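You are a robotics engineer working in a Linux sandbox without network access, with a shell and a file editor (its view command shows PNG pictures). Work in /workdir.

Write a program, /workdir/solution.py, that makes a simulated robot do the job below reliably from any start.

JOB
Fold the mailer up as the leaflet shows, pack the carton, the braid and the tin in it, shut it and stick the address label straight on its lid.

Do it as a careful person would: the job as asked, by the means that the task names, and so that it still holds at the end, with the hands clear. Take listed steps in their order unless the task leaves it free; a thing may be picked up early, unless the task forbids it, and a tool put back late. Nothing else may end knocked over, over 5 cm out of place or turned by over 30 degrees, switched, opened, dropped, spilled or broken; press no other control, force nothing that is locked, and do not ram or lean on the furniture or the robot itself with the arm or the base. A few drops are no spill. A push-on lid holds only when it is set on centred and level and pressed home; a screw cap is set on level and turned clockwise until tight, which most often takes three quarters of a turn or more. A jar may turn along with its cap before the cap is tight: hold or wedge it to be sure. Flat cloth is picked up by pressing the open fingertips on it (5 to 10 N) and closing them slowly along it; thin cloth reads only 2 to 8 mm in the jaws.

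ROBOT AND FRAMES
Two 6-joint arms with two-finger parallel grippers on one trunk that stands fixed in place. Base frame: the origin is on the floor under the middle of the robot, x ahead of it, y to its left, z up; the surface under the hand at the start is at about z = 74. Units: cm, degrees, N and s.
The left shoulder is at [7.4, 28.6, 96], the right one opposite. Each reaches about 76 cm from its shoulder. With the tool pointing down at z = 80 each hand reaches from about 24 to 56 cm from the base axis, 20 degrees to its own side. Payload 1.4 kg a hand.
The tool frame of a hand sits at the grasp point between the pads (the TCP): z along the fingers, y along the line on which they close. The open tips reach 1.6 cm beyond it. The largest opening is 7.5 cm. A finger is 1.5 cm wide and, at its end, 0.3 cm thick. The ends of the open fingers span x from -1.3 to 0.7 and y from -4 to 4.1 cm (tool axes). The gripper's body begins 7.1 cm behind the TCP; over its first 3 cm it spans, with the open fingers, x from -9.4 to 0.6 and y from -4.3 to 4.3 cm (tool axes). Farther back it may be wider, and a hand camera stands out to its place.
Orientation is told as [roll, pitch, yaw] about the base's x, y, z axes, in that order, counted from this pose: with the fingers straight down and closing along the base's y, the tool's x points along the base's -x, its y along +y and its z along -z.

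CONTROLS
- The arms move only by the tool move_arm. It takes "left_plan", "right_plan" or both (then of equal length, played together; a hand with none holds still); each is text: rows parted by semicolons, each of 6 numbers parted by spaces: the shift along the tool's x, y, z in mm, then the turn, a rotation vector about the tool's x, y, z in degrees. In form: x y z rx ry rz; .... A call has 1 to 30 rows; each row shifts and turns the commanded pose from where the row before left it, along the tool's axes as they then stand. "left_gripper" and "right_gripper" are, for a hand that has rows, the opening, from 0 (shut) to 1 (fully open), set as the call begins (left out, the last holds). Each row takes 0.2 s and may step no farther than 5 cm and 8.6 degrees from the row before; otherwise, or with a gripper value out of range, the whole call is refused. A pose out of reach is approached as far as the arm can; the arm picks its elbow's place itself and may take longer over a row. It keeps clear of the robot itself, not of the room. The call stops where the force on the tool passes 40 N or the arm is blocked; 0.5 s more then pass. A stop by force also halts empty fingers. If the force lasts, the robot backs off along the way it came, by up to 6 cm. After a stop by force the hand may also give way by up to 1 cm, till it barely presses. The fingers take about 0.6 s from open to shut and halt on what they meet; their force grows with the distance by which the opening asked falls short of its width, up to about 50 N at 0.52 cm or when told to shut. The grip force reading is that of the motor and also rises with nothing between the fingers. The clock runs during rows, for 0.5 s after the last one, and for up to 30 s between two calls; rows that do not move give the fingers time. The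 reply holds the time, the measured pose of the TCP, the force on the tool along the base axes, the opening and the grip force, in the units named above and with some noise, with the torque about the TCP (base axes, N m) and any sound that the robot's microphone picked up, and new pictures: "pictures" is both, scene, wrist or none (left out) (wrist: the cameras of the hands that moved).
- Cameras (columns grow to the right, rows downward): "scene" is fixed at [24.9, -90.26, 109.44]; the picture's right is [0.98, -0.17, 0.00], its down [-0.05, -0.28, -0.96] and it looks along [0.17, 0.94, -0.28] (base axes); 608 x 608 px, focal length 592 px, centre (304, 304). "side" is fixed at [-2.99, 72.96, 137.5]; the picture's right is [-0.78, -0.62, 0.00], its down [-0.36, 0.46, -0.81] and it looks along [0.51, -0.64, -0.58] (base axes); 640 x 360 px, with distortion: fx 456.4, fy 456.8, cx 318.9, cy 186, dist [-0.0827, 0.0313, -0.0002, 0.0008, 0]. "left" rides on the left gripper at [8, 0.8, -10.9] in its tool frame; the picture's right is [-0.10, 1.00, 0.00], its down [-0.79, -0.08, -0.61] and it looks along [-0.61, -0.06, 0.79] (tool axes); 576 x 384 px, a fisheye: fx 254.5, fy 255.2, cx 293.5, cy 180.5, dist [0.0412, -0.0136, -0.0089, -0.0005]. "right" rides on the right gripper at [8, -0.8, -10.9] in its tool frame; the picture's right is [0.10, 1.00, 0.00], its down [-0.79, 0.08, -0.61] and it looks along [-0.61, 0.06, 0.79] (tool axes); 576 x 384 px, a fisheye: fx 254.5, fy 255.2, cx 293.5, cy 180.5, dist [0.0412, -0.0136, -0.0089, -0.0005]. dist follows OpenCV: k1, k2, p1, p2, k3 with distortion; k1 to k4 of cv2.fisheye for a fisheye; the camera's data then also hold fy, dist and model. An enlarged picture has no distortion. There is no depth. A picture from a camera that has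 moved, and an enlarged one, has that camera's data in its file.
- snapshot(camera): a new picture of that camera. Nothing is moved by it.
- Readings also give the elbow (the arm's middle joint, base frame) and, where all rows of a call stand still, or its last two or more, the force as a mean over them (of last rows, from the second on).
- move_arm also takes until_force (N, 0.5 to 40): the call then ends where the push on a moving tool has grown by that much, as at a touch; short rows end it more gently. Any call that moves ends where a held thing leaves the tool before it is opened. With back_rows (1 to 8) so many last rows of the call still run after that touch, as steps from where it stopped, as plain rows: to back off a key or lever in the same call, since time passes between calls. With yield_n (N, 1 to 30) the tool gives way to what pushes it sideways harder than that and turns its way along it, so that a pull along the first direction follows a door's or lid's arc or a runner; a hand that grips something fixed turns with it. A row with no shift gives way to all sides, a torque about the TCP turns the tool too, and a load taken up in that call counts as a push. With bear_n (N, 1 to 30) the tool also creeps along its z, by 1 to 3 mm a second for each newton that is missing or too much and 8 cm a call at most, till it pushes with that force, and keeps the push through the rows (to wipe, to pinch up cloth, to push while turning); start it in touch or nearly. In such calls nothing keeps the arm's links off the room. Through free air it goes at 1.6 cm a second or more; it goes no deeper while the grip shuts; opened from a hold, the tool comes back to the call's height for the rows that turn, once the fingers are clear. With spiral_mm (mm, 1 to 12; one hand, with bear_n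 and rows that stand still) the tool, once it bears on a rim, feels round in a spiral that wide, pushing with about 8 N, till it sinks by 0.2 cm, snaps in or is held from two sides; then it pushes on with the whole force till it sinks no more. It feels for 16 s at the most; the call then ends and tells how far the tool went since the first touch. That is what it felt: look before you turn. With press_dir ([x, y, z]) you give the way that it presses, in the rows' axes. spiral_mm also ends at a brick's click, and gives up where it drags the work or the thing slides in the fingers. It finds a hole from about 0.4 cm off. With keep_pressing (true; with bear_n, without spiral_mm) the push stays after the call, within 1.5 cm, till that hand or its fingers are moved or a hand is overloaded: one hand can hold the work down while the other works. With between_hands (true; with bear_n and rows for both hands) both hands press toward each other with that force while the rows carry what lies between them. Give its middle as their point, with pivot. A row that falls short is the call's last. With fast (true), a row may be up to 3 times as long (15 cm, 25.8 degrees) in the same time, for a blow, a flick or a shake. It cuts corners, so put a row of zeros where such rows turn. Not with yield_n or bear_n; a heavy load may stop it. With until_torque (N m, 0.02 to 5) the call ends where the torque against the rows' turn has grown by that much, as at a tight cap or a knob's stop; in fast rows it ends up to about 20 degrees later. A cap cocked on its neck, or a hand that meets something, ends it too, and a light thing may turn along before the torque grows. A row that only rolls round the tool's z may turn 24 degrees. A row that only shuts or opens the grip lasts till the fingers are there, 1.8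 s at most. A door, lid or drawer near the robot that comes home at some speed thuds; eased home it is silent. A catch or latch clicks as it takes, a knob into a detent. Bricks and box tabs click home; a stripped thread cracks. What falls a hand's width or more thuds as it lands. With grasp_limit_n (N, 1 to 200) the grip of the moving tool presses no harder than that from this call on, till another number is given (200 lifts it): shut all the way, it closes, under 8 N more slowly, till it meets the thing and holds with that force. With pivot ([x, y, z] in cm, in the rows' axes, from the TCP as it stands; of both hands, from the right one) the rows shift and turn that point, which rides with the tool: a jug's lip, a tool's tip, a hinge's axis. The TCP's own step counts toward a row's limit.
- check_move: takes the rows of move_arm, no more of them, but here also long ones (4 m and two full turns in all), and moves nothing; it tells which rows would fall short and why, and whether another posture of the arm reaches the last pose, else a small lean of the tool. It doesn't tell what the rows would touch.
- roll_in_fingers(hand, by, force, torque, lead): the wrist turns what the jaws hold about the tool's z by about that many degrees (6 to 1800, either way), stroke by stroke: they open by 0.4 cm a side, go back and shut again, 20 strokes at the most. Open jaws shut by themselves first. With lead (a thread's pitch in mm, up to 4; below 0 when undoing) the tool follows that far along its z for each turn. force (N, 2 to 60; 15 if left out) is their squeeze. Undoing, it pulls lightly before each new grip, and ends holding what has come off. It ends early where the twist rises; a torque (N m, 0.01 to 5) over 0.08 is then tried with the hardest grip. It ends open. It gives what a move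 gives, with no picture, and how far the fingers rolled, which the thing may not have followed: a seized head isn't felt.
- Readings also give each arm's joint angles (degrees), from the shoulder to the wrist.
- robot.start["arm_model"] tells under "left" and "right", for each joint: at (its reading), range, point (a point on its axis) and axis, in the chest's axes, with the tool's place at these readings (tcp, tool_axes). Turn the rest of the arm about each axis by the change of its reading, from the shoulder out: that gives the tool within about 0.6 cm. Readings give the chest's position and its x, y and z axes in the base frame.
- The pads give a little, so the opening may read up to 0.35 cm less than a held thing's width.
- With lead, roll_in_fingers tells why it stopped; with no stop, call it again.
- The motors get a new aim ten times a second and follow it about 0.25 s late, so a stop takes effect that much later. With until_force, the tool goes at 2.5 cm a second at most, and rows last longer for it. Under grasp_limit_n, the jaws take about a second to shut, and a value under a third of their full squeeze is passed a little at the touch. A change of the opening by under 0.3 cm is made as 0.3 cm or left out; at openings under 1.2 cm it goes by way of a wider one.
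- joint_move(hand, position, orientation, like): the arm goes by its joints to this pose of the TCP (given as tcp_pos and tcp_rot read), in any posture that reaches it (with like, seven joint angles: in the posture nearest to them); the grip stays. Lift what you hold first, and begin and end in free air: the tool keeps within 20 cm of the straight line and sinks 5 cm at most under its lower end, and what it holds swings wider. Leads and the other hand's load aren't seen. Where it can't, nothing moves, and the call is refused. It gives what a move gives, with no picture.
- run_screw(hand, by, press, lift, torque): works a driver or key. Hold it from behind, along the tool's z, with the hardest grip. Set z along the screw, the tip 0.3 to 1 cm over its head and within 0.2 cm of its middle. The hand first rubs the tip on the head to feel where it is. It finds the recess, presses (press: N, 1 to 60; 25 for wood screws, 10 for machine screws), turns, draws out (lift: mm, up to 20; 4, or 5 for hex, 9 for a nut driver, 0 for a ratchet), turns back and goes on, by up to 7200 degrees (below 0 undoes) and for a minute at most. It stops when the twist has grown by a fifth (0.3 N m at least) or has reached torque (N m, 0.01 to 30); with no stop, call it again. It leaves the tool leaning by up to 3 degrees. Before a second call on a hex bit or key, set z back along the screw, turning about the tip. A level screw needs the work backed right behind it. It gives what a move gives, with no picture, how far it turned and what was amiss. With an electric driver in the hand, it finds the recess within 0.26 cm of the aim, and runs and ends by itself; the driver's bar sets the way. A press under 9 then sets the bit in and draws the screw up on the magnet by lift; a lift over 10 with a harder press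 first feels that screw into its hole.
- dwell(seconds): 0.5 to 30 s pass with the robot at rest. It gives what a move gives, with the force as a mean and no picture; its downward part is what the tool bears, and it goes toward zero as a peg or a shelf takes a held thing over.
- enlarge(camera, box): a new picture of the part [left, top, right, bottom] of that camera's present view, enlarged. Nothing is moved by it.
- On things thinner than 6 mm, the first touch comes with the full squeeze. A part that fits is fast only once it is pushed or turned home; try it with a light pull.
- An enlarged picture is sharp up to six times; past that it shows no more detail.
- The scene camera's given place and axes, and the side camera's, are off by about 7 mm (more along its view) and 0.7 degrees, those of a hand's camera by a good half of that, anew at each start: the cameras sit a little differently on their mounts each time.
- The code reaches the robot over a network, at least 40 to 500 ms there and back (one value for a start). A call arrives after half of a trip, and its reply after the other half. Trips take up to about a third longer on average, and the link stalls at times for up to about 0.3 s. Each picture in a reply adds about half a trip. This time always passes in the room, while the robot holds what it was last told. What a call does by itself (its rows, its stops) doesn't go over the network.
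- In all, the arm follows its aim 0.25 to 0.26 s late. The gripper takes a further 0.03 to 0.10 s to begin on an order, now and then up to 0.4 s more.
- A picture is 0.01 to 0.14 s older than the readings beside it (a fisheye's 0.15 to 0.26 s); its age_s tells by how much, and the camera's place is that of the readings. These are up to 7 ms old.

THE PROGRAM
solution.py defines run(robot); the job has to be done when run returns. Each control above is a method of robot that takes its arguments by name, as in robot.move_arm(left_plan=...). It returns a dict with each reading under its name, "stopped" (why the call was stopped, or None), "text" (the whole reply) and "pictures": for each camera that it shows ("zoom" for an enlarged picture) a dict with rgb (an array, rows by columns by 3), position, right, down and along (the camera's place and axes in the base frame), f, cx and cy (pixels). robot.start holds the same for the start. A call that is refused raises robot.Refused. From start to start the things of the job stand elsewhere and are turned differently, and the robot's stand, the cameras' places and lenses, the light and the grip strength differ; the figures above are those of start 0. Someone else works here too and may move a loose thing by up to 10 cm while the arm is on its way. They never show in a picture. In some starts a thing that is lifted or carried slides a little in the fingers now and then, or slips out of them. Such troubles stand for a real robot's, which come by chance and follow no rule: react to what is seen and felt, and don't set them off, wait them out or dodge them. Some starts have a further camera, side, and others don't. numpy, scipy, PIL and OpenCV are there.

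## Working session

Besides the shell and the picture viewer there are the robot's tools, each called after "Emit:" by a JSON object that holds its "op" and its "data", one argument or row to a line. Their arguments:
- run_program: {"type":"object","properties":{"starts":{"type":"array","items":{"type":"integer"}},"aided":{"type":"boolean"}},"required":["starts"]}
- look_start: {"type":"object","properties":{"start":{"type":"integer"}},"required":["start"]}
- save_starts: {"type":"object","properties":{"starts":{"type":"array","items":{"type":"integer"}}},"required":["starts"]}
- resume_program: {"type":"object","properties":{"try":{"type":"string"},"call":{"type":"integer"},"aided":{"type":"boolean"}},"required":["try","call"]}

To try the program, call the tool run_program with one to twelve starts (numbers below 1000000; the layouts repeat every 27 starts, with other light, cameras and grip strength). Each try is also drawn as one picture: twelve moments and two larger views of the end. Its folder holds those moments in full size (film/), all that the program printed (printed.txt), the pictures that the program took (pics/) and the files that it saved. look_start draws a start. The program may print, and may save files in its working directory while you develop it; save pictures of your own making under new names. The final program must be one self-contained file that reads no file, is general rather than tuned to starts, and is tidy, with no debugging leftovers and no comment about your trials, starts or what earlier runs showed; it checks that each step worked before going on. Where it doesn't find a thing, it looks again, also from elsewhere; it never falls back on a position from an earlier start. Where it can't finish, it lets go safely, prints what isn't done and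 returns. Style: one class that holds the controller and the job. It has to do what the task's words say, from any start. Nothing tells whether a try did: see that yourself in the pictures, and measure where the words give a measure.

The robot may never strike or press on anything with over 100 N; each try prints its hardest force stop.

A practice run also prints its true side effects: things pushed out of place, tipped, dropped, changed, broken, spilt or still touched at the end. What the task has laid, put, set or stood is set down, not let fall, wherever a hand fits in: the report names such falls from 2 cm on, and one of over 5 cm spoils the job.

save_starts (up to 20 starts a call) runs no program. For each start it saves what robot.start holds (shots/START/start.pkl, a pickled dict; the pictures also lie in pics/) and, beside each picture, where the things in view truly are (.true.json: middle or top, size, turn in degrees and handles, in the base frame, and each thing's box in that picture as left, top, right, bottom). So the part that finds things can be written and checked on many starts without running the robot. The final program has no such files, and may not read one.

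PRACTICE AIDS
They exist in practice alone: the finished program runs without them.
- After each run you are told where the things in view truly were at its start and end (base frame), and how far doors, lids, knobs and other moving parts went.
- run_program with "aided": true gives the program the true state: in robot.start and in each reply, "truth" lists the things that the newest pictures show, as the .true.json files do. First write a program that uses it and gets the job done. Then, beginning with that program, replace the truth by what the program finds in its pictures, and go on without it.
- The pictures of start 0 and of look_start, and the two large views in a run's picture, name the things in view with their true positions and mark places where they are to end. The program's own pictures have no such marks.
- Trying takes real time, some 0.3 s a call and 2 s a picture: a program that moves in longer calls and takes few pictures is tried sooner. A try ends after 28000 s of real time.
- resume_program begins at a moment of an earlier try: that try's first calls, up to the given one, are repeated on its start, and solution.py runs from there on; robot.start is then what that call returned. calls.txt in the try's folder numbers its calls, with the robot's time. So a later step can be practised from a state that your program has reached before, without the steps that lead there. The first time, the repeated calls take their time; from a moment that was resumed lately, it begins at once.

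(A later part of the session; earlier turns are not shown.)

```bash
cd /workdir; wc -l src/*; cat src/0_head.py src/1_core.py
```

```text
  554 src/0_head.py
  408 src/1_core.py
  120 src/2_drag.py
  295 src/3_fold.py
  144 src/4_pack.py
  113 src/5_lid.py
  134 src/6_label.py
   47 src/7_job.py
    4 src/9_tail.py
 1819 total
"""Folds a roll-end mailer, packs three things in it, shuts it and labels it.

Units are cm, degrees and N. Most poses are given in the mailer's frame: u to the right along
its length, v toward the lid, z up from the table.
"""
import re

import cv2
import numpy as np
from scipy import ndimage
from scipy.optimize import least_squares
from scipy.spatial.transform import Rotation

HANDS = ('left', 'right')
SIDE = {'left': -1, 'right': 1}
OTHER = {'left': 'right', 'right': 'left'}
U, V, Z = np.eye(3)
TABLE = 74.0
CARD = 0.3

# The arms: the joints that move, their stiffness (N m/rad), and what is expected of their errors
# (six joint offsets, the camera mount's shift and turn, the sag of four joints, a shift of the whole).
# The fingertips are truest in the home posture, straight ahead of the shoulder.
JOINTS = [0, 1, 3, 4, 5, 6]
STIFFNESS = np.array([200, 250, 200, 18, 14, 12.])
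USUAL_ERRORS = np.r_[np.zeros(12), .05, .18, .42, .45, 0, 0, .3]
ERROR_SPREAD = np.r_[.5, .5, .5, 2.6, 2, 2.3, [.35] * 6, .02, .04, .1, .1, 3, 3, 3]
HOME_SPREAD = .25
OPENING = 7.5
TIP = 1.6
# Balls (tool x, y, z and radius) that stand for the hand behind its fingers, and the robot's own beam.
HAND_BALLS = np.array([(8.5, 0, -12, 2.4), (-4.4, 0, -12, 3), (-4.4, 0, -17, 3.2)]
                      + [(x, y, -7.5, 1.6) for x in (-8.4, -.3) for y in (-3.2, 3.2)])
BEAM = np.array([0, 0, 85.75]), np.array([15.5, 60, 3.75])
# Edges of an open finger as its camera sees them: two ends, the way out, points along it.
FINGER_EDGES = [((-1.01, 3.75, 1), (-3.2, 3.75, -2.2), (0, -1, 0), 10),
                ((.7, 4, 1.2), (.7, 4.375, -.9), (0, 1, 0), 7),
                ((.7, 4.648, -1.8), (.7, 5.77, -4.5), (0, 1, 0), 7),
                ((.7, 3.85, 1.33), (.7, 3.95, 1.33), (0, 0, 1), 3)]

# The mailer's creases and its height when folded.
WALL, EAR, OUTER, LID, WING, TUCK = 5.15, 9.0, 9.33, 12.41, 8.19, 22.33
HEIGHT = 7.46

# The label's size, how far from its end it is pinched, and the height at which the feeder holds it out.
LABEL = np.array([6, 8.5])
LABEL_GRIP = 1.3
LABEL_AT = 2.6
FEEDER = 7.5

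# The goods: the coloured part's width, its length on top and the length that shows at its foot;
# mixes of red, green and blue that are high on it, and how high at least.
GOODS = {'carton': (np.array([4.8, 7.5, 7.5]), [(-1, 2, -1)], .085),
         'braid': (np.array([4.8, 6.2, 4.2]), [(1, 0, -1), (0, 2, -2)], .1),
         'tin': (np.array([5.1, 5.1, 5.1]), [(1, -2, 1)], .12)}
LENGTH = {'carton': 7.5, 'braid': 8.5, 'tin': 5.1}
THICK = 1.6
TRAY = .4


def cutting_pattern():
    """Each panel's parent, a point on its crease, the crease's axis and its outline when flat."""
    def whole(half):
        return half + [(-u, v) for u, v in half[::-1]]

    ear = [(9, 5.45), (13.4, 5.45), (13.65, 5.7), (13.65, 10.7), (11, 12.15), (9, 12.2)]
    panels = {
        'base': (None, (0, 0), U, whole([(9.33, -5.15), (9.33, 5.15)])),
        'front': ('base', (0, -WALL), -U, whole([(9, -5.15), (9, -12.4), (1.1, -12.4), (.95, -11.85),
                                                 (.4, -11.42)])),
        'back': ('base', (0, WALL), U, whole([(9, 5.15), (9, 12.41)])),
        'lid': ('back', (0, LID), U, whole([(8.19, 12.41), (8.19, 22.33)])),
        'tuck': ('lid', (0, TUCK), U, whole([(7.7, 22.33), (7.7, 27), (7.45, 28), (6.7, 28.75), (5.7, 29)]))}
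    for hand, g in SIDE.items():
        for name, parent, crease, outline in (
                ('front ear', 'front', EAR, [(u, -v) for u, v in ear]),
                ('back ear', 'back', EAR, ear),
                ('outer', 'base', OUTER, [(9.33, -5.3), (16.64, -5.3), (16.64, 5.3), (9.33, 5.3)]),
                ('top', f'{hand} outer', 16.64, [(16.64, -4.9), (17.3, -4.9), (17.3, 4.9), (16.64, 4.9)]),
                ('inner', f'{hand} top', 17.3, [(17.3, -4.9), (24.3, -4.65), (24.3, -.9), (24.6, -.8),
                                                (24.6, .8), (24.3, .9), (24.3, 4.65), (17.3, 4.9)]),
                ('wing', 'lid', WING, [(8.19, 12.6), (9.6, 12.85), (11, 13.5), (12.7, 14.9), (14.45, 16.8),
                                       (14.45, 19.5), (8.19, 21.5)])):
            panels[f'{hand} {name}'] = (parent, (g * crease, 0), -g * V, [(g * u, v) for u, v in outline])
    return panels


PANELS = cutting_pattern()


# ---------------------------------------------------------------- geometry

def unit(a):
    a = np.asarray(a, float)
    return a / np.linalg.norm(a, axis=-1, keepdims=True)


def spin(vector):
    """The rotation matrix of a rotation vector in degrees."""
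    return cv2.Rodrigues(np.radians(np.asarray(vector, float)))[0]


def spin_of(matrix):
    return Rotation.from_matrix(matrix).as_rotvec(degrees=True)


def cos(angle):
    return np.cos(np.radians(angle))


def sin(angle):
    return np.sin(np.radians(angle))


def frame_of(place):
    """Origin and axes of a frame that lies on the table at (x, y, yaw)."""
    return np.array([place[0], place[1], TABLE]), spin(Z * place[2])


def pose(point, axes, part=(0, 0, TIP), push=(0, 0, 0)):
    """The TCP's place, axes and wrench that put a part of the tool at a point, pushing there."""
    arm = axes @ np.asarray(part, float)
    return np.asarray(point, float) - arm, axes, np.r_[push, np.cross(arm, push)]


def across(hand, tilt=0, pitch=0):
    """Tool axes with the jaws closing along u, the wrist leaning to its own side and to the robot."""
    return spin(V * SIDE[hand] * tilt) @ spin(U * pitch) @ np.array([[0, -1, 0], [-1, 0, 0], [0, 0, -1.]])


def along(hand, tilt=0, pitch=0):
    """The same with the jaws closing along v and the camera on the hand's own side."""
    g = SIDE[hand]
    return spin(U * pitch) @ spin(V * g * tilt) @ np.diag([g, -g, -1.])


def edgewise(turn, tilt, side):
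    """Tool axes with one jaw over the other, pointing along v but turned aside and tilted down."""
    return spin(-U * tilt) @ spin(Z * turn) @ np.array([side * U, -side * Z, V]).T


def tip_for(pitch):
    """The corner of the shut fingertips that is lowest when the hand is pitched back."""
    return np.array([.7 * np.clip(pitch / 5, 0, 1), 0, TIP])


def arc(crease, out, upright, gap, corner=0):
    """Gives poses in which the outer finger's pad works on a flap, at an angle and a radius from its crease.

    The flap lies along `out`; `upright` are the tool's axes with the jaws closing that way.
    """
    crease, out = np.asarray(crease, float), np.asarray(out, float)

    def at(angle, radius, tilt, inward=0, onward=0, down=0, up=0, gap=gap):
        ray, ahead = out * cos(angle) + Z * sin(angle), Z * cos(angle) - out * sin(angle)
        return pose(crease + radius * ray + up * Z, spin(np.cross(Z, out) * tilt) @ upright,
                    (corner, np.sign(upright[:, 1] @ out) * gap / 2, TIP), onward * ahead - inward * ray - down * Z)
    return at


def lifted(target, shift):
    return target[0] + shift, target[1], np.zeros(6)


def panel_frames(angles):
    """Rotation and shift of every panel from where it lies flat, given the creases' angles."""
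    frames = {None: (np.eye(3), Z * CARD / 2)}
    for name, (parent, crease, axis, _) in PANELS.items():
        fold, crease = spin(axis * angles.get(name, 0)), np.r_[crease, 0]
        turn, shift = frames[parent]
        frames[name] = turn @ fold, shift + turn @ (crease - fold @ crease)
    return frames


def rim(outline, step=.5):
    """Points round an outline, each with a second one ahead of it and a third outside it."""
    corners = np.c_[outline, np.zeros(len(outline))]
    sense = np.sign(np.cross(corners, np.roll(corners, -1, 0))[:, 2].sum())
    points = []
    for a, b in zip(corners, np.roll(corners, -1, 0)):
        count, ahead = max(1, int(np.linalg.norm(b - a) / step)), unit(b - a) * .05
        for p in a + np.outer((np.arange(count) + .5) / count, b - a):
            points.append((p, p + ahead, p + sense * np.cross(ahead, Z)))
    return np.array(points)


RIMS = {name: rim(panel[3]) for name, panel in PANELS.items()}
BLANK = np.concatenate(list(RIMS.values()))[::4, 0, :2] @ [1, 1j]


def mailer_rims(place, angles):
    origin, axes = frame_of(place)
    frames = panel_frames(angles)
    return {name: (points @ frames[name][0].T + frames[name][1]) @ axes.T + origin
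            for name, points in RIMS.items()}


# ---------------------------------------------------------------- pictures

def project(view, points):
    x, y, z = np.moveaxis((points - view['position']) @ view['axes'].T, -1, 0)
    if view.get('model') == 'fisheye':
        radius = np.hypot(x, y) + 1e-9
        angle = np.arctan2(radius, z)
        scale = angle * np.polyval(np.r_[view['dist'][::-1], 1], np.minimum(angle, 1.4) ** 2) / radius
    else:
        scale = 1 / np.maximum(z, 1e-3)
    return np.stack([x * scale * view['f'] + view['cx'], y * scale * view.get('fy', view['f']) + view['cy']], -1)


def sample(image, pixels, outside=np.nan):
    flat = np.clip(pixels, -9, 9999).astype(np.float32).reshape(pixels.shape[0], -1, 2)
    values = cv2.remap(image, flat[..., 0], flat[..., 1], cv2.INTER_LINEAR, borderValue=[outside] * 3)
    return values.reshape(pixels.shape[:-1] + image.shape[2:])


def make_view(picture):
    """A picture with its camera's axes as a matrix, its brightness and its likeness to brown card."""
    rgb = cv2.GaussianBlur(picture['rgb'].astype(np.float32), (0, 0), .7)
    return dict(picture, rgb=rgb, position=np.array(picture['position'], float),
                axes=np.array([picture[k] for k in ('right', 'down', 'along')], float),
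                light=rgb.mean(-1), brown=(rgb[..., 0] - rgb[..., 2]) / (rgb.sum(-1) + 60))


def nudged(view, change):
    """The view with its camera shifted and turned."""
    return dict(view, position=view['position'] + change[:3], axes=view['axes'] @ spin(change[3:6]).T)


def cover(view, rims):
    """The pixels that the panels cover."""
    mask = np.zeros(view['light'].shape, np.uint8)
    for points in rims.values():
        if ((points[:, 0] - view['position']) @ view['axes'][2]).max() > 0:
            outline = np.round(np.clip(project(view, points[:, 0]), -2000, 2000) * 8).astype(np.int32)
            cv2.fillPoly(mask, [outline], 1, cv2.LINE_8, 3)
    return mask.astype(np.float32)


def edge_pixels(view, points):
    """Where rim points fall in a picture, and the way out of the rim there."""
    pixel, ahead, out = np.moveaxis(project(view, points), 1, 0)
    normal = unit(ahead - pixel + 1e-9)[:, ::-1] * [1, -1]
    return pixel, normal * np.sign(((out - pixel) * normal).sum(1))[:, None]


def against_table(view, rims):
    """Tells for all rim points whether they show against the background rather than against card."""
    pixel, normal = edge_pixels(view, np.concatenate(list(rims.values())))
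    beyond = pixel[:, None] + np.array([2.5, 4, 6])[:, None] * normal[:, None]
    return sample(cover(view, rims), beyond, 1).max(1) < .3


def find_edges(view, field, points, reach, least):
    """Looks across each rim point for the steepest drop of a field, where nothing dark hides it."""
    pixel, normal = edge_pixels(view, points)
    steps = np.arange(-reach - 4, reach + 4.01, .5)
    line = pixel[:, None] + steps[:, None] * normal[:, None]
    values, light = sample(field, line), sample(view['light'], line)
    drop = np.nan_to_num(ndimage.correlate1d(values, np.r_[np.ones(4), 0, -np.ones(4)] / 4, axis=1))
    drop[:, 8:-8] *= light[:, 16:] > .5 * light[:, :-16]
    best = 8 + np.argmax((drop * (1 - .3 * (steps / (reach + 1)) ** 2))[:, 8:-8], 1)
    a, b, c = (drop[np.arange(len(best)), best + k] for k in (-1, 0, 1))
    distance = steps[best] + .5 * np.clip(.5 * (a - c) / (a - 2 * b + c - 1e-9), -1, 1)
    return pixel + distance[:, None] * normal, normal, b > least


def fit_edges(model, fields, spread, reaches, least, wanted=None):
    """Fits the numbers x so that the rims of model(x), a list of (view, rim points), lie on edges.

    Returns x, how well it is known (its information matrix) and which rim points met an edge.
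    """
    spread = np.asarray(spread, float)
    x = np.zeros(len(spread))
    for reach in reaches:
        found = [find_edges(view, field, points, reach, least) for (view, points), field in zip(model(x), fields)]
        pixel, normal, seen = (np.concatenate(part) for part in zip(*found))
        if wanted:
            seen &= wanted(x)

        def misfit(x):
            now = np.concatenate([project(view, points[:, 0]) for view, points in model(x)])
            return ((now - pixel) * normal).sum(1)[seen]

        scatter = max(.5, reach / 5)
        slope = np.array([(misfit(x + e) - misfit(x)) * 1e3 for e in np.eye(len(x)) / 1e3]).T
        for _ in range(4):
            off = misfit(x)
            weighted = slope.T / (scatter ** 2 + off ** 2)
            known = weighted @ slope + np.diag(spread ** -2)
            x = x - np.linalg.solve(known, weighted @ off + x / spread ** 2)
    seen[seen] = np.abs(misfit(x)) < 1.3
    return x, known, seen


def camera_from_blank(view, place):
    """Corrects a view's camera so that it shows the flat blank at the given place; also tells how well that fits."""
    rims = mailer_rims(place, {})
    points = np.concatenate(list(rims.values())) + Z * CARD / 2
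    clear = cv2.erode(view['light'], np.ones((7, 7))) > .4 * np.percentile(view['light'], 85)
    clear &= ~(own_hand(view) | off_table(view))
    change, known, seen = fit_edges(lambda x: [(nudged(view, x), points)], [view['brown']], [1] * 3 + [3.5] * 3,
                                    (30, 30, 20, 12, 8, 4, 3), .05, lambda x: against_table(nudged(view, x), rims))
    view = nudged(view, change)
    visible = against_table(view, rims) & (sample(np.float32(clear), project(view, points[:, :1]), 0)[:, 0] > .5)
    return view, known, seen.sum(), (seen & visible).sum() / max(1, visible.sum())


def top_view(view, field, origin, shape, step, height=0):
    """A field as seen from straight above; rows go along the base's x, columns along its y."""
    x, y = np.indices(shape) * step
    return sample(field, project(view, np.stack([x + origin[0], y + origin[1], 0 * x + TABLE + height], -1)))


def blank_seen_at(view):
    """The place (x, y, yaw) at which the flat blank best matches one picture."""
    origin, shape = (-10, -70), (110, 141)
    brown, light = (top_view(view, view[k], origin, shape, 1) for k in ('brown', 'light'))
    bright = light > .4 * np.percentile(view['light'], 85)
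    middle = brown[25:75, 35:105][bright[25:75, 35:105]]
    grey, card = np.percentile(middle, [15, 90])
    evidence = np.where(bright, np.clip((brown - grey) / (card - grey) * 2 - 1, -1, 1), 0).astype(np.float32)
    best = -np.inf, None
    for yaw in range(-180, 180, 3):
        shadow = np.zeros((69, 69), np.uint8)
        for panel in PANELS.values():
< truncated lines 338-715 >
... so that the soft arm gets to the target and pushes as it says."""
        (joints, miss), wrench = self.posture(hand, target, joints), target[2]
        if miss > .5:
            raise Trouble(f'a pose is out of the {hand} hand\'s reach')
        tcp, _, axes, points = self.forward(hand, joints)
        push = (np.cross(axes, tcp - points) @ wrench[:3] + axes @ wrench[3:]) / 100
        sag = self.deflection(self.errors[hand], self.weight_on(hand, joints) - push)
        return self.forward(hand, joints - sag + np.degrees(push / STIFFNESS))[:2], joints

    def drive(self, ways, grip=None, step=3.0, hold=0, **options):
        """Moves the hands through poses of the base frame, in rows no longer than step."""
        rows = {hand: [] for hand in ways}
        last = {hand: self.aim[hand] for hand in ways}
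        for k in range(max(map(len, ways.values()))):
            goal = {hand: way[min(k, len(way) - 1)] for hand, way in ways.items()}
            change = {hand: (goal[hand][0] - a[0], spin_of(a[1].T @ goal[hand][1]), goal[hand][2] - a[2])
                      for hand, a in last.items()}
            count = max(int(np.ceil(max(np.linalg.norm(shift) / step, np.linalg.norm(turn) / min(7.5, 4 * step),
                                        np.linalg.norm(push[:3]) / 3, .5) - 1e-6))
                        for shift, turn, push in change.values())
            for hand, (shift, turn, push) in change.items():
                a = last[hand]
                rows[hand] += [(a[0] + shift * t, a[1] @ spin(turn * t), a[2] + push * t)
                               for t in np.arange(1, count + 1) / count]
            last = goal
        for hand in ways:
            rows[hand] += rows[hand][-1:] * hold
        grips = {f'{hand}_gripper': gap / OPENING for hand, gap in (grip or {}).items()}
        while any(rows.values()):
            plans = {hand: self.plan(hand, way[:30]) for hand, way in rows.items()}
            self.listen(self.robot.move_arm(**{f'{hand}_plan': plan[0] for hand, plan in plans.items()}, **grips, **options))
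            for hand, plan in plans.items():
                self.command[hand], self.aim[hand] = plan[1], rows[hand][:30][-1]
            stop, done = self.reply['stopped'] or 'out of reach' * ('short' in self.reply['text']), 30
            if stop:
                count = max(map(len, rows.values()))
                rows = {hand: rows.get(hand, [self.aim[hand]] * count) for hand in HANDS}
                for hand in HANDS if self.reply['stopped'] else ways:
                    self.command[hand], self.aim[hand] = self.reading(hand), self.where(hand)
                    self.doubts[hand] = [.25, .33, .5, 1]
                if 'left the tool' not in stop:
                    raise Blocked(f'a move was cut short: {stop}')
                if self.carrying:
                    raise Trouble(f'the {self.carrying} slipped out of the fingers')
                done = min(int(re.search(r'\d+', stop)[0]), count - 3)
            rows = {hand: way[max(0, done):] for hand, way in rows.items()}
        for hand in ways:
            if self.doubts[hand] and self.in_free_air(hand):
                self.settle(hand, self.doubts[hand].pop())

    def plan(self, hand, rows):
        """The text that takes one hand through these poses, and the pose that it is then asked to keep."""
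        joints, steps, (asked, axes) = self.joints(hand), [], self.command[hand]
        for row in rows:
            (tcp, tool), joints = self.command_for(hand, row, joints)
            shift, turn = (tcp - asked) @ axes, spin_of(axes.T @ tool)
            share = 1 / max(1, np.linalg.norm(shift) / 4.9, np.linalg.norm(turn) / 8.5)
            steps.append(' '.join(f'{x * share:.3f}' for x in [*shift * 10, *turn]))
            asked, axes = asked + axes @ shift * share, axes @ spin(turn * share)
        return ';'.join(steps), (asked, axes)

    def listen(self, reply):
        self.reply = reply
        self.clicks += str(reply.get('heard', '')).count('click')

    def move(self, ways, grip=None, place=None, **options):
        """Moves the hands through poses of the mailer's frame, or of the frame at another place."""
        self.drive({hand: [self.to_base(target, place) for target in way] for hand, way in ways.items()}, grip, **options)

    def swing(self, hand, target, place=None):
        """Poses of the base frame by which the joints turn evenly to a target, the tool not sinking on the way."""
        start, goal = self.aim[hand], self.to_base(target, place)
        first, last = self.posture(hand, start, self.joints(hand))[0], self.posture(hand, goal)[0]
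        way = []
        for share in np.linspace(0, 1, 3 + int(np.abs(last - first).max() / 15))[1:-1]:
            tcp, tool = self.forward(hand, first + (last - first) * share)[:2]
            tcp = tcp + self.errors[hand][16:]
            way.append((tcp + Z * max(0, min(start[0][2], goal[0][2]) - tcp[2]), tool, np.zeros(6)))
        return way + [goal]

    def go(self, hand, *way, grip=None, **options):
        self.move({hand: way}, None if grip is None else {hand: grip}, **options)

    def press(self, hand, at, force, up=.6):
        """Feels its way down onto something and bears on it, at(height, push) being the pose; gives both."""
        push = 0
        for _ in range(10):
            self.go(hand, at(up, push), step=.5)
            felt = self.reply[f'{hand}_force'][2]
            if push and (abs(felt - force) < 4 or felt < force and up <= -1.2):
                break
            if push or felt > 6 or up < -.4:
                up, push = max(-1.2, up + (felt - 2 - 1.4 * push) / 24), (force - 2) / 1.4
            else:
                up -= .3
        return up, push

    def pin(self, hand, u, v, tilt=25, force=21, above=9):
        """Holds the card down on the table with one hand's shut fingertips."""
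        def at(up, force=0):
            return leaning(pitch, up, force)

        def leaning(pitch, up, force=0):
            return pose((u, v, CARD + up), across(hand, tilt, pitch), tip_for(pitch), -force * Z)

        pitch = self.least_pitch(hand, lambda p: [leaning(p, 0), leaning(p, 9)], range(0, 33, 8))
        self.go(hand, at(above), at(1), grip=0)
        up, push = self.press(hand, at, force, -.45)
        self.pinned = hand, np.array([u, v, CARD + up]), across(hand, tilt, pitch), tip_for(pitch), -push * Z

    def unpin(self, up=9):
        hand, point, axes, part, _ = self.pinned
        self.go(hand, pose(point + .2 * Z, axes, part), pose(point + up * Z, axes, part))
        self.pinned = None

    def work(self, hand, *way, grip=None, **options):
        """Moves one hand while the pinning hand takes up its sideways push."""
        holder, point, axes, part, push = self.pinned
        bracing = [pose(point, axes, part, push - target[2][:3] * [.7, .7, 0]) for target in way]
        self.move({hand: way, holder: bracing}, None if grip is None else {hand: grip}, **options)

    def in_free_air(self, hand):
        tcp, _, wrench = self.aim[hand]
        return (tcp[2] > TABLE + 10 and not wrench.any() and np.linalg.norm(self.reply[f'{hand}_force']) < 9
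                and (self.gap(hand) < .02 or self.reply[f'{hand}_grasp_force'] < 3))

    def settle(self, hand, share=.3):
        """Draws the remembered command toward the reading, so that no offset stays after a stop or builds up."""
        (tcp, tool), (now, now_tool) = self.command[hand], self.reading(hand)
        self.command[hand] = tcp + share * (now - tcp), tool @ spin(share * spin_of(tool.T @ now_tool))

    def gap(self, hand):
        return self.reply[f'{hand}_finger_gap']

    # ------------------------------------------------------------ cameras

    def raw_view(self, hand):
        picture, joints = self.robot.snapshot(camera=hand)['pictures'][hand], self.joints(hand)
        return dict(make_view(picture), hand=hand, tool=self.reading(hand), joints=joints,
                    torques=self.weight_on(hand, joints), gap=self.reply[f'{hand}_finger_gap'])

    def corrected(self, view, errors=None):
        """The view with its camera where it truly was."""
        errors = self.errors[view['hand']] if errors is None else errors
        tcp, tool = self.truly(view['hand'], view['joints'], view['torques'], errors)
        read, read_tool = view['tool']
        return dict(view, tool=(tcp, tool), position=tcp + tool @ ((view['position'] - read) @ read_tool + errors[6:9]),
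                    axes=view['axes'] @ read_tool @ spin(errors[9:12]).T @ tool.T)

    def informed(self, raw):
        """The corrected view, with what is known of the table."""
        return dict(self.corrected(raw), browns=self.browns.get(raw['hand']), edge=self.edge)

    def view(self, hand):
        return self.informed(self.raw_view(hand))

    def locate(self, views, creases=()):
        """Fits the mailer's place and the named creases to its outline."""
        def state(x):
            return self.place + x[:3], {**self.angles, **{name: self.angles.get(name, 0) + change
                                                          for name, change in zip(creases, x[3:])}}

        def model(x):
            points = np.concatenate(list(mailer_rims(*state(x)).values()))
            return [(view, points + Z * CARD / 2) for view in views]

        def wanted(x):
            return np.concatenate([against_table(view, mailer_rims(*state(x))) for view in views])

        self.believe(*state(fit_edges(model, [view['brown'] for view in views], [1, 1, 3] + [10] * len(creases),
                                      (20, 12, 8, 4, 3), .05, wanted)[0]))

    def believe(self, place, angles):
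        """Takes the mailer to be at this place, without moving the hand that holds it."""
        holding = self.holding and self.to_base(self.holding[1])
        self.place, self.angles = place, angles
        self.holding = self.holding and (self.holding[0], self.to_mailer(holding))

    def find_mailer(self, views, creases=()):
        """Fits the mailer to the pictures, searching more widely if it is not about where it was left."""
        evidence, before = [card_evidence(view) for view in views], (self.place, self.angles)
        for enough in (.75, .6):
            self.locate(views, creases)
            match = agreement(views, evidence, self.place, self.angles)
            self.log('== agree %.2f' % match)
            if match > enough:
                return
            self.believe(likeliest_place(views, evidence, *before), before[1])
        raise Trouble('the mailer does not look as it should')

    def look(self, hands=HANDS, creases=()):
        """Takes pictures and finds the mailer in them."""
        views = [self.view(hand) for hand in hands]
        self.find_mailer(views, creases)
        return views

    def calibrate(self, sightings):
        """Fits the arms' errors to groups of pictures of the flat blank; gives them, its last place and the misfit."""
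        def misfit(x):
            errors = dict(zip(HANDS, x[:count].reshape(2, -1)))
            parts = [(errors[hand] - USUAL_ERRORS) / ERROR_SPREAD for hand in HANDS]
            parts += [(self.truly(hand, joints, torques, errors[hand])[0] - tcp) / HOME_SPREAD
                      for hand, joints, torques, tcp in homes]
            parts += [weight @ (errors[hand][6:12] - mount) for hand, mount, weight in self.mounts]
            for group, place in zip(sightings, x[count:].reshape(-1, 3)):
                origin, axes = frame_of(place)
                for raw, position, camera, weight in group['views']:
                    view = self.corrected(raw, errors[raw['hand']])
                    parts.append(weight @ np.r_[(view['position'] - origin) @ axes - position,
                                                spin_of((view['axes'] @ axes).T @ camera)])
            return np.concatenate(parts)

        homes = [(hand, arm['home'], self.weight_on(hand, arm['home']), self.forward(hand, arm['home'])[0])
                 for hand, arm in self.arms.items()]
        count = 2 * len(USUAL_ERRORS)
        first = np.concatenate([self.errors[hand] for hand in HANDS] + [group['place'] for group in sightings])
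        fit = least_squares(misfit, first, max_nfev=6)
        newest = fit.fun[-6 * len(sightings[-1]['views']):]
        return dict(zip(HANDS, fit.x[:count].reshape(2, -1))), fit.x[-3:], np.sqrt(np.mean(newest ** 2))

    def survey(self, stations):
        """Looks at the flat blank from several stations, which calibrates the arms and finds the blank."""
        for shift in ((0, 0, 0), (2, 0, 3), (0, 0, 6)):
            group, views = {'views': []}, []
            for station in stations:
                self.drive({hand: [lifted(station[hand], shift)] for hand in HANDS}, {hand: OPENING for hand in HANDS}, step=4)
                for hand in HANDS:
                    self.settle(hand)
                    raw = self.raw_view(hand)
                    mount, known, share = mount_from_fingers(raw)
                    if share > .7:
                        spread = np.linalg.inv(known) + np.diag([.06] * 3 + [.1] * 3) ** 2
                        self.mounts.append((hand, mount, np.linalg.cholesky(np.linalg.inv(spread)).T))
                    view = self.informed(raw)
                    place = blank_seen_at(view)
                    view, known, count, share = camera_from_blank(view, place)
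                    self.log('   view', hand, count, round(share, 2))
                    if count < 80 or share < .68:
                        continue
                    origin, axes = frame_of(place)
                    both = np.kron(np.eye(2), axes)
                    spread = 2 * both.T @ np.linalg.inv(known) @ both + np.diag([.07] * 3 + [.12] * 3) ** 2
                    numbers = {key: raw[key] for key in ('hand', 'tool', 'joints', 'torques', 'position', 'axes')}
                    group['views'].append((numbers, (view['position'] - origin) @ axes, view['axes'] @ axes,
                                           np.linalg.cholesky(np.linalg.inv(spread)).T))
                    group['place'] = place
                    views.append(raw)
                    inside = cv2.erode(cover(view, mailer_rims(place, {})), np.ones((7, 7))) > own_hand(raw)
                    red, green, blue = table_colour(view, place)
                    self.browns[hand] = (red - blue) / (red + green + blue + 60), np.median(view['brown'][inside])
            if {view['hand'] for view in views} != set(HANDS):
                continue
            errors, place, misfit = self.calibrate(self.sightings + [group])
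            if misfit < 2.5:
                self.errors, self.place = errors, place
                self.sightings.append(dict(group, place=self.place))
                self.aim = {hand: self.where(hand) for hand in HANDS}
                return [self.informed(view) for view in views]
        raise Trouble('the flat mailer was not found')
```

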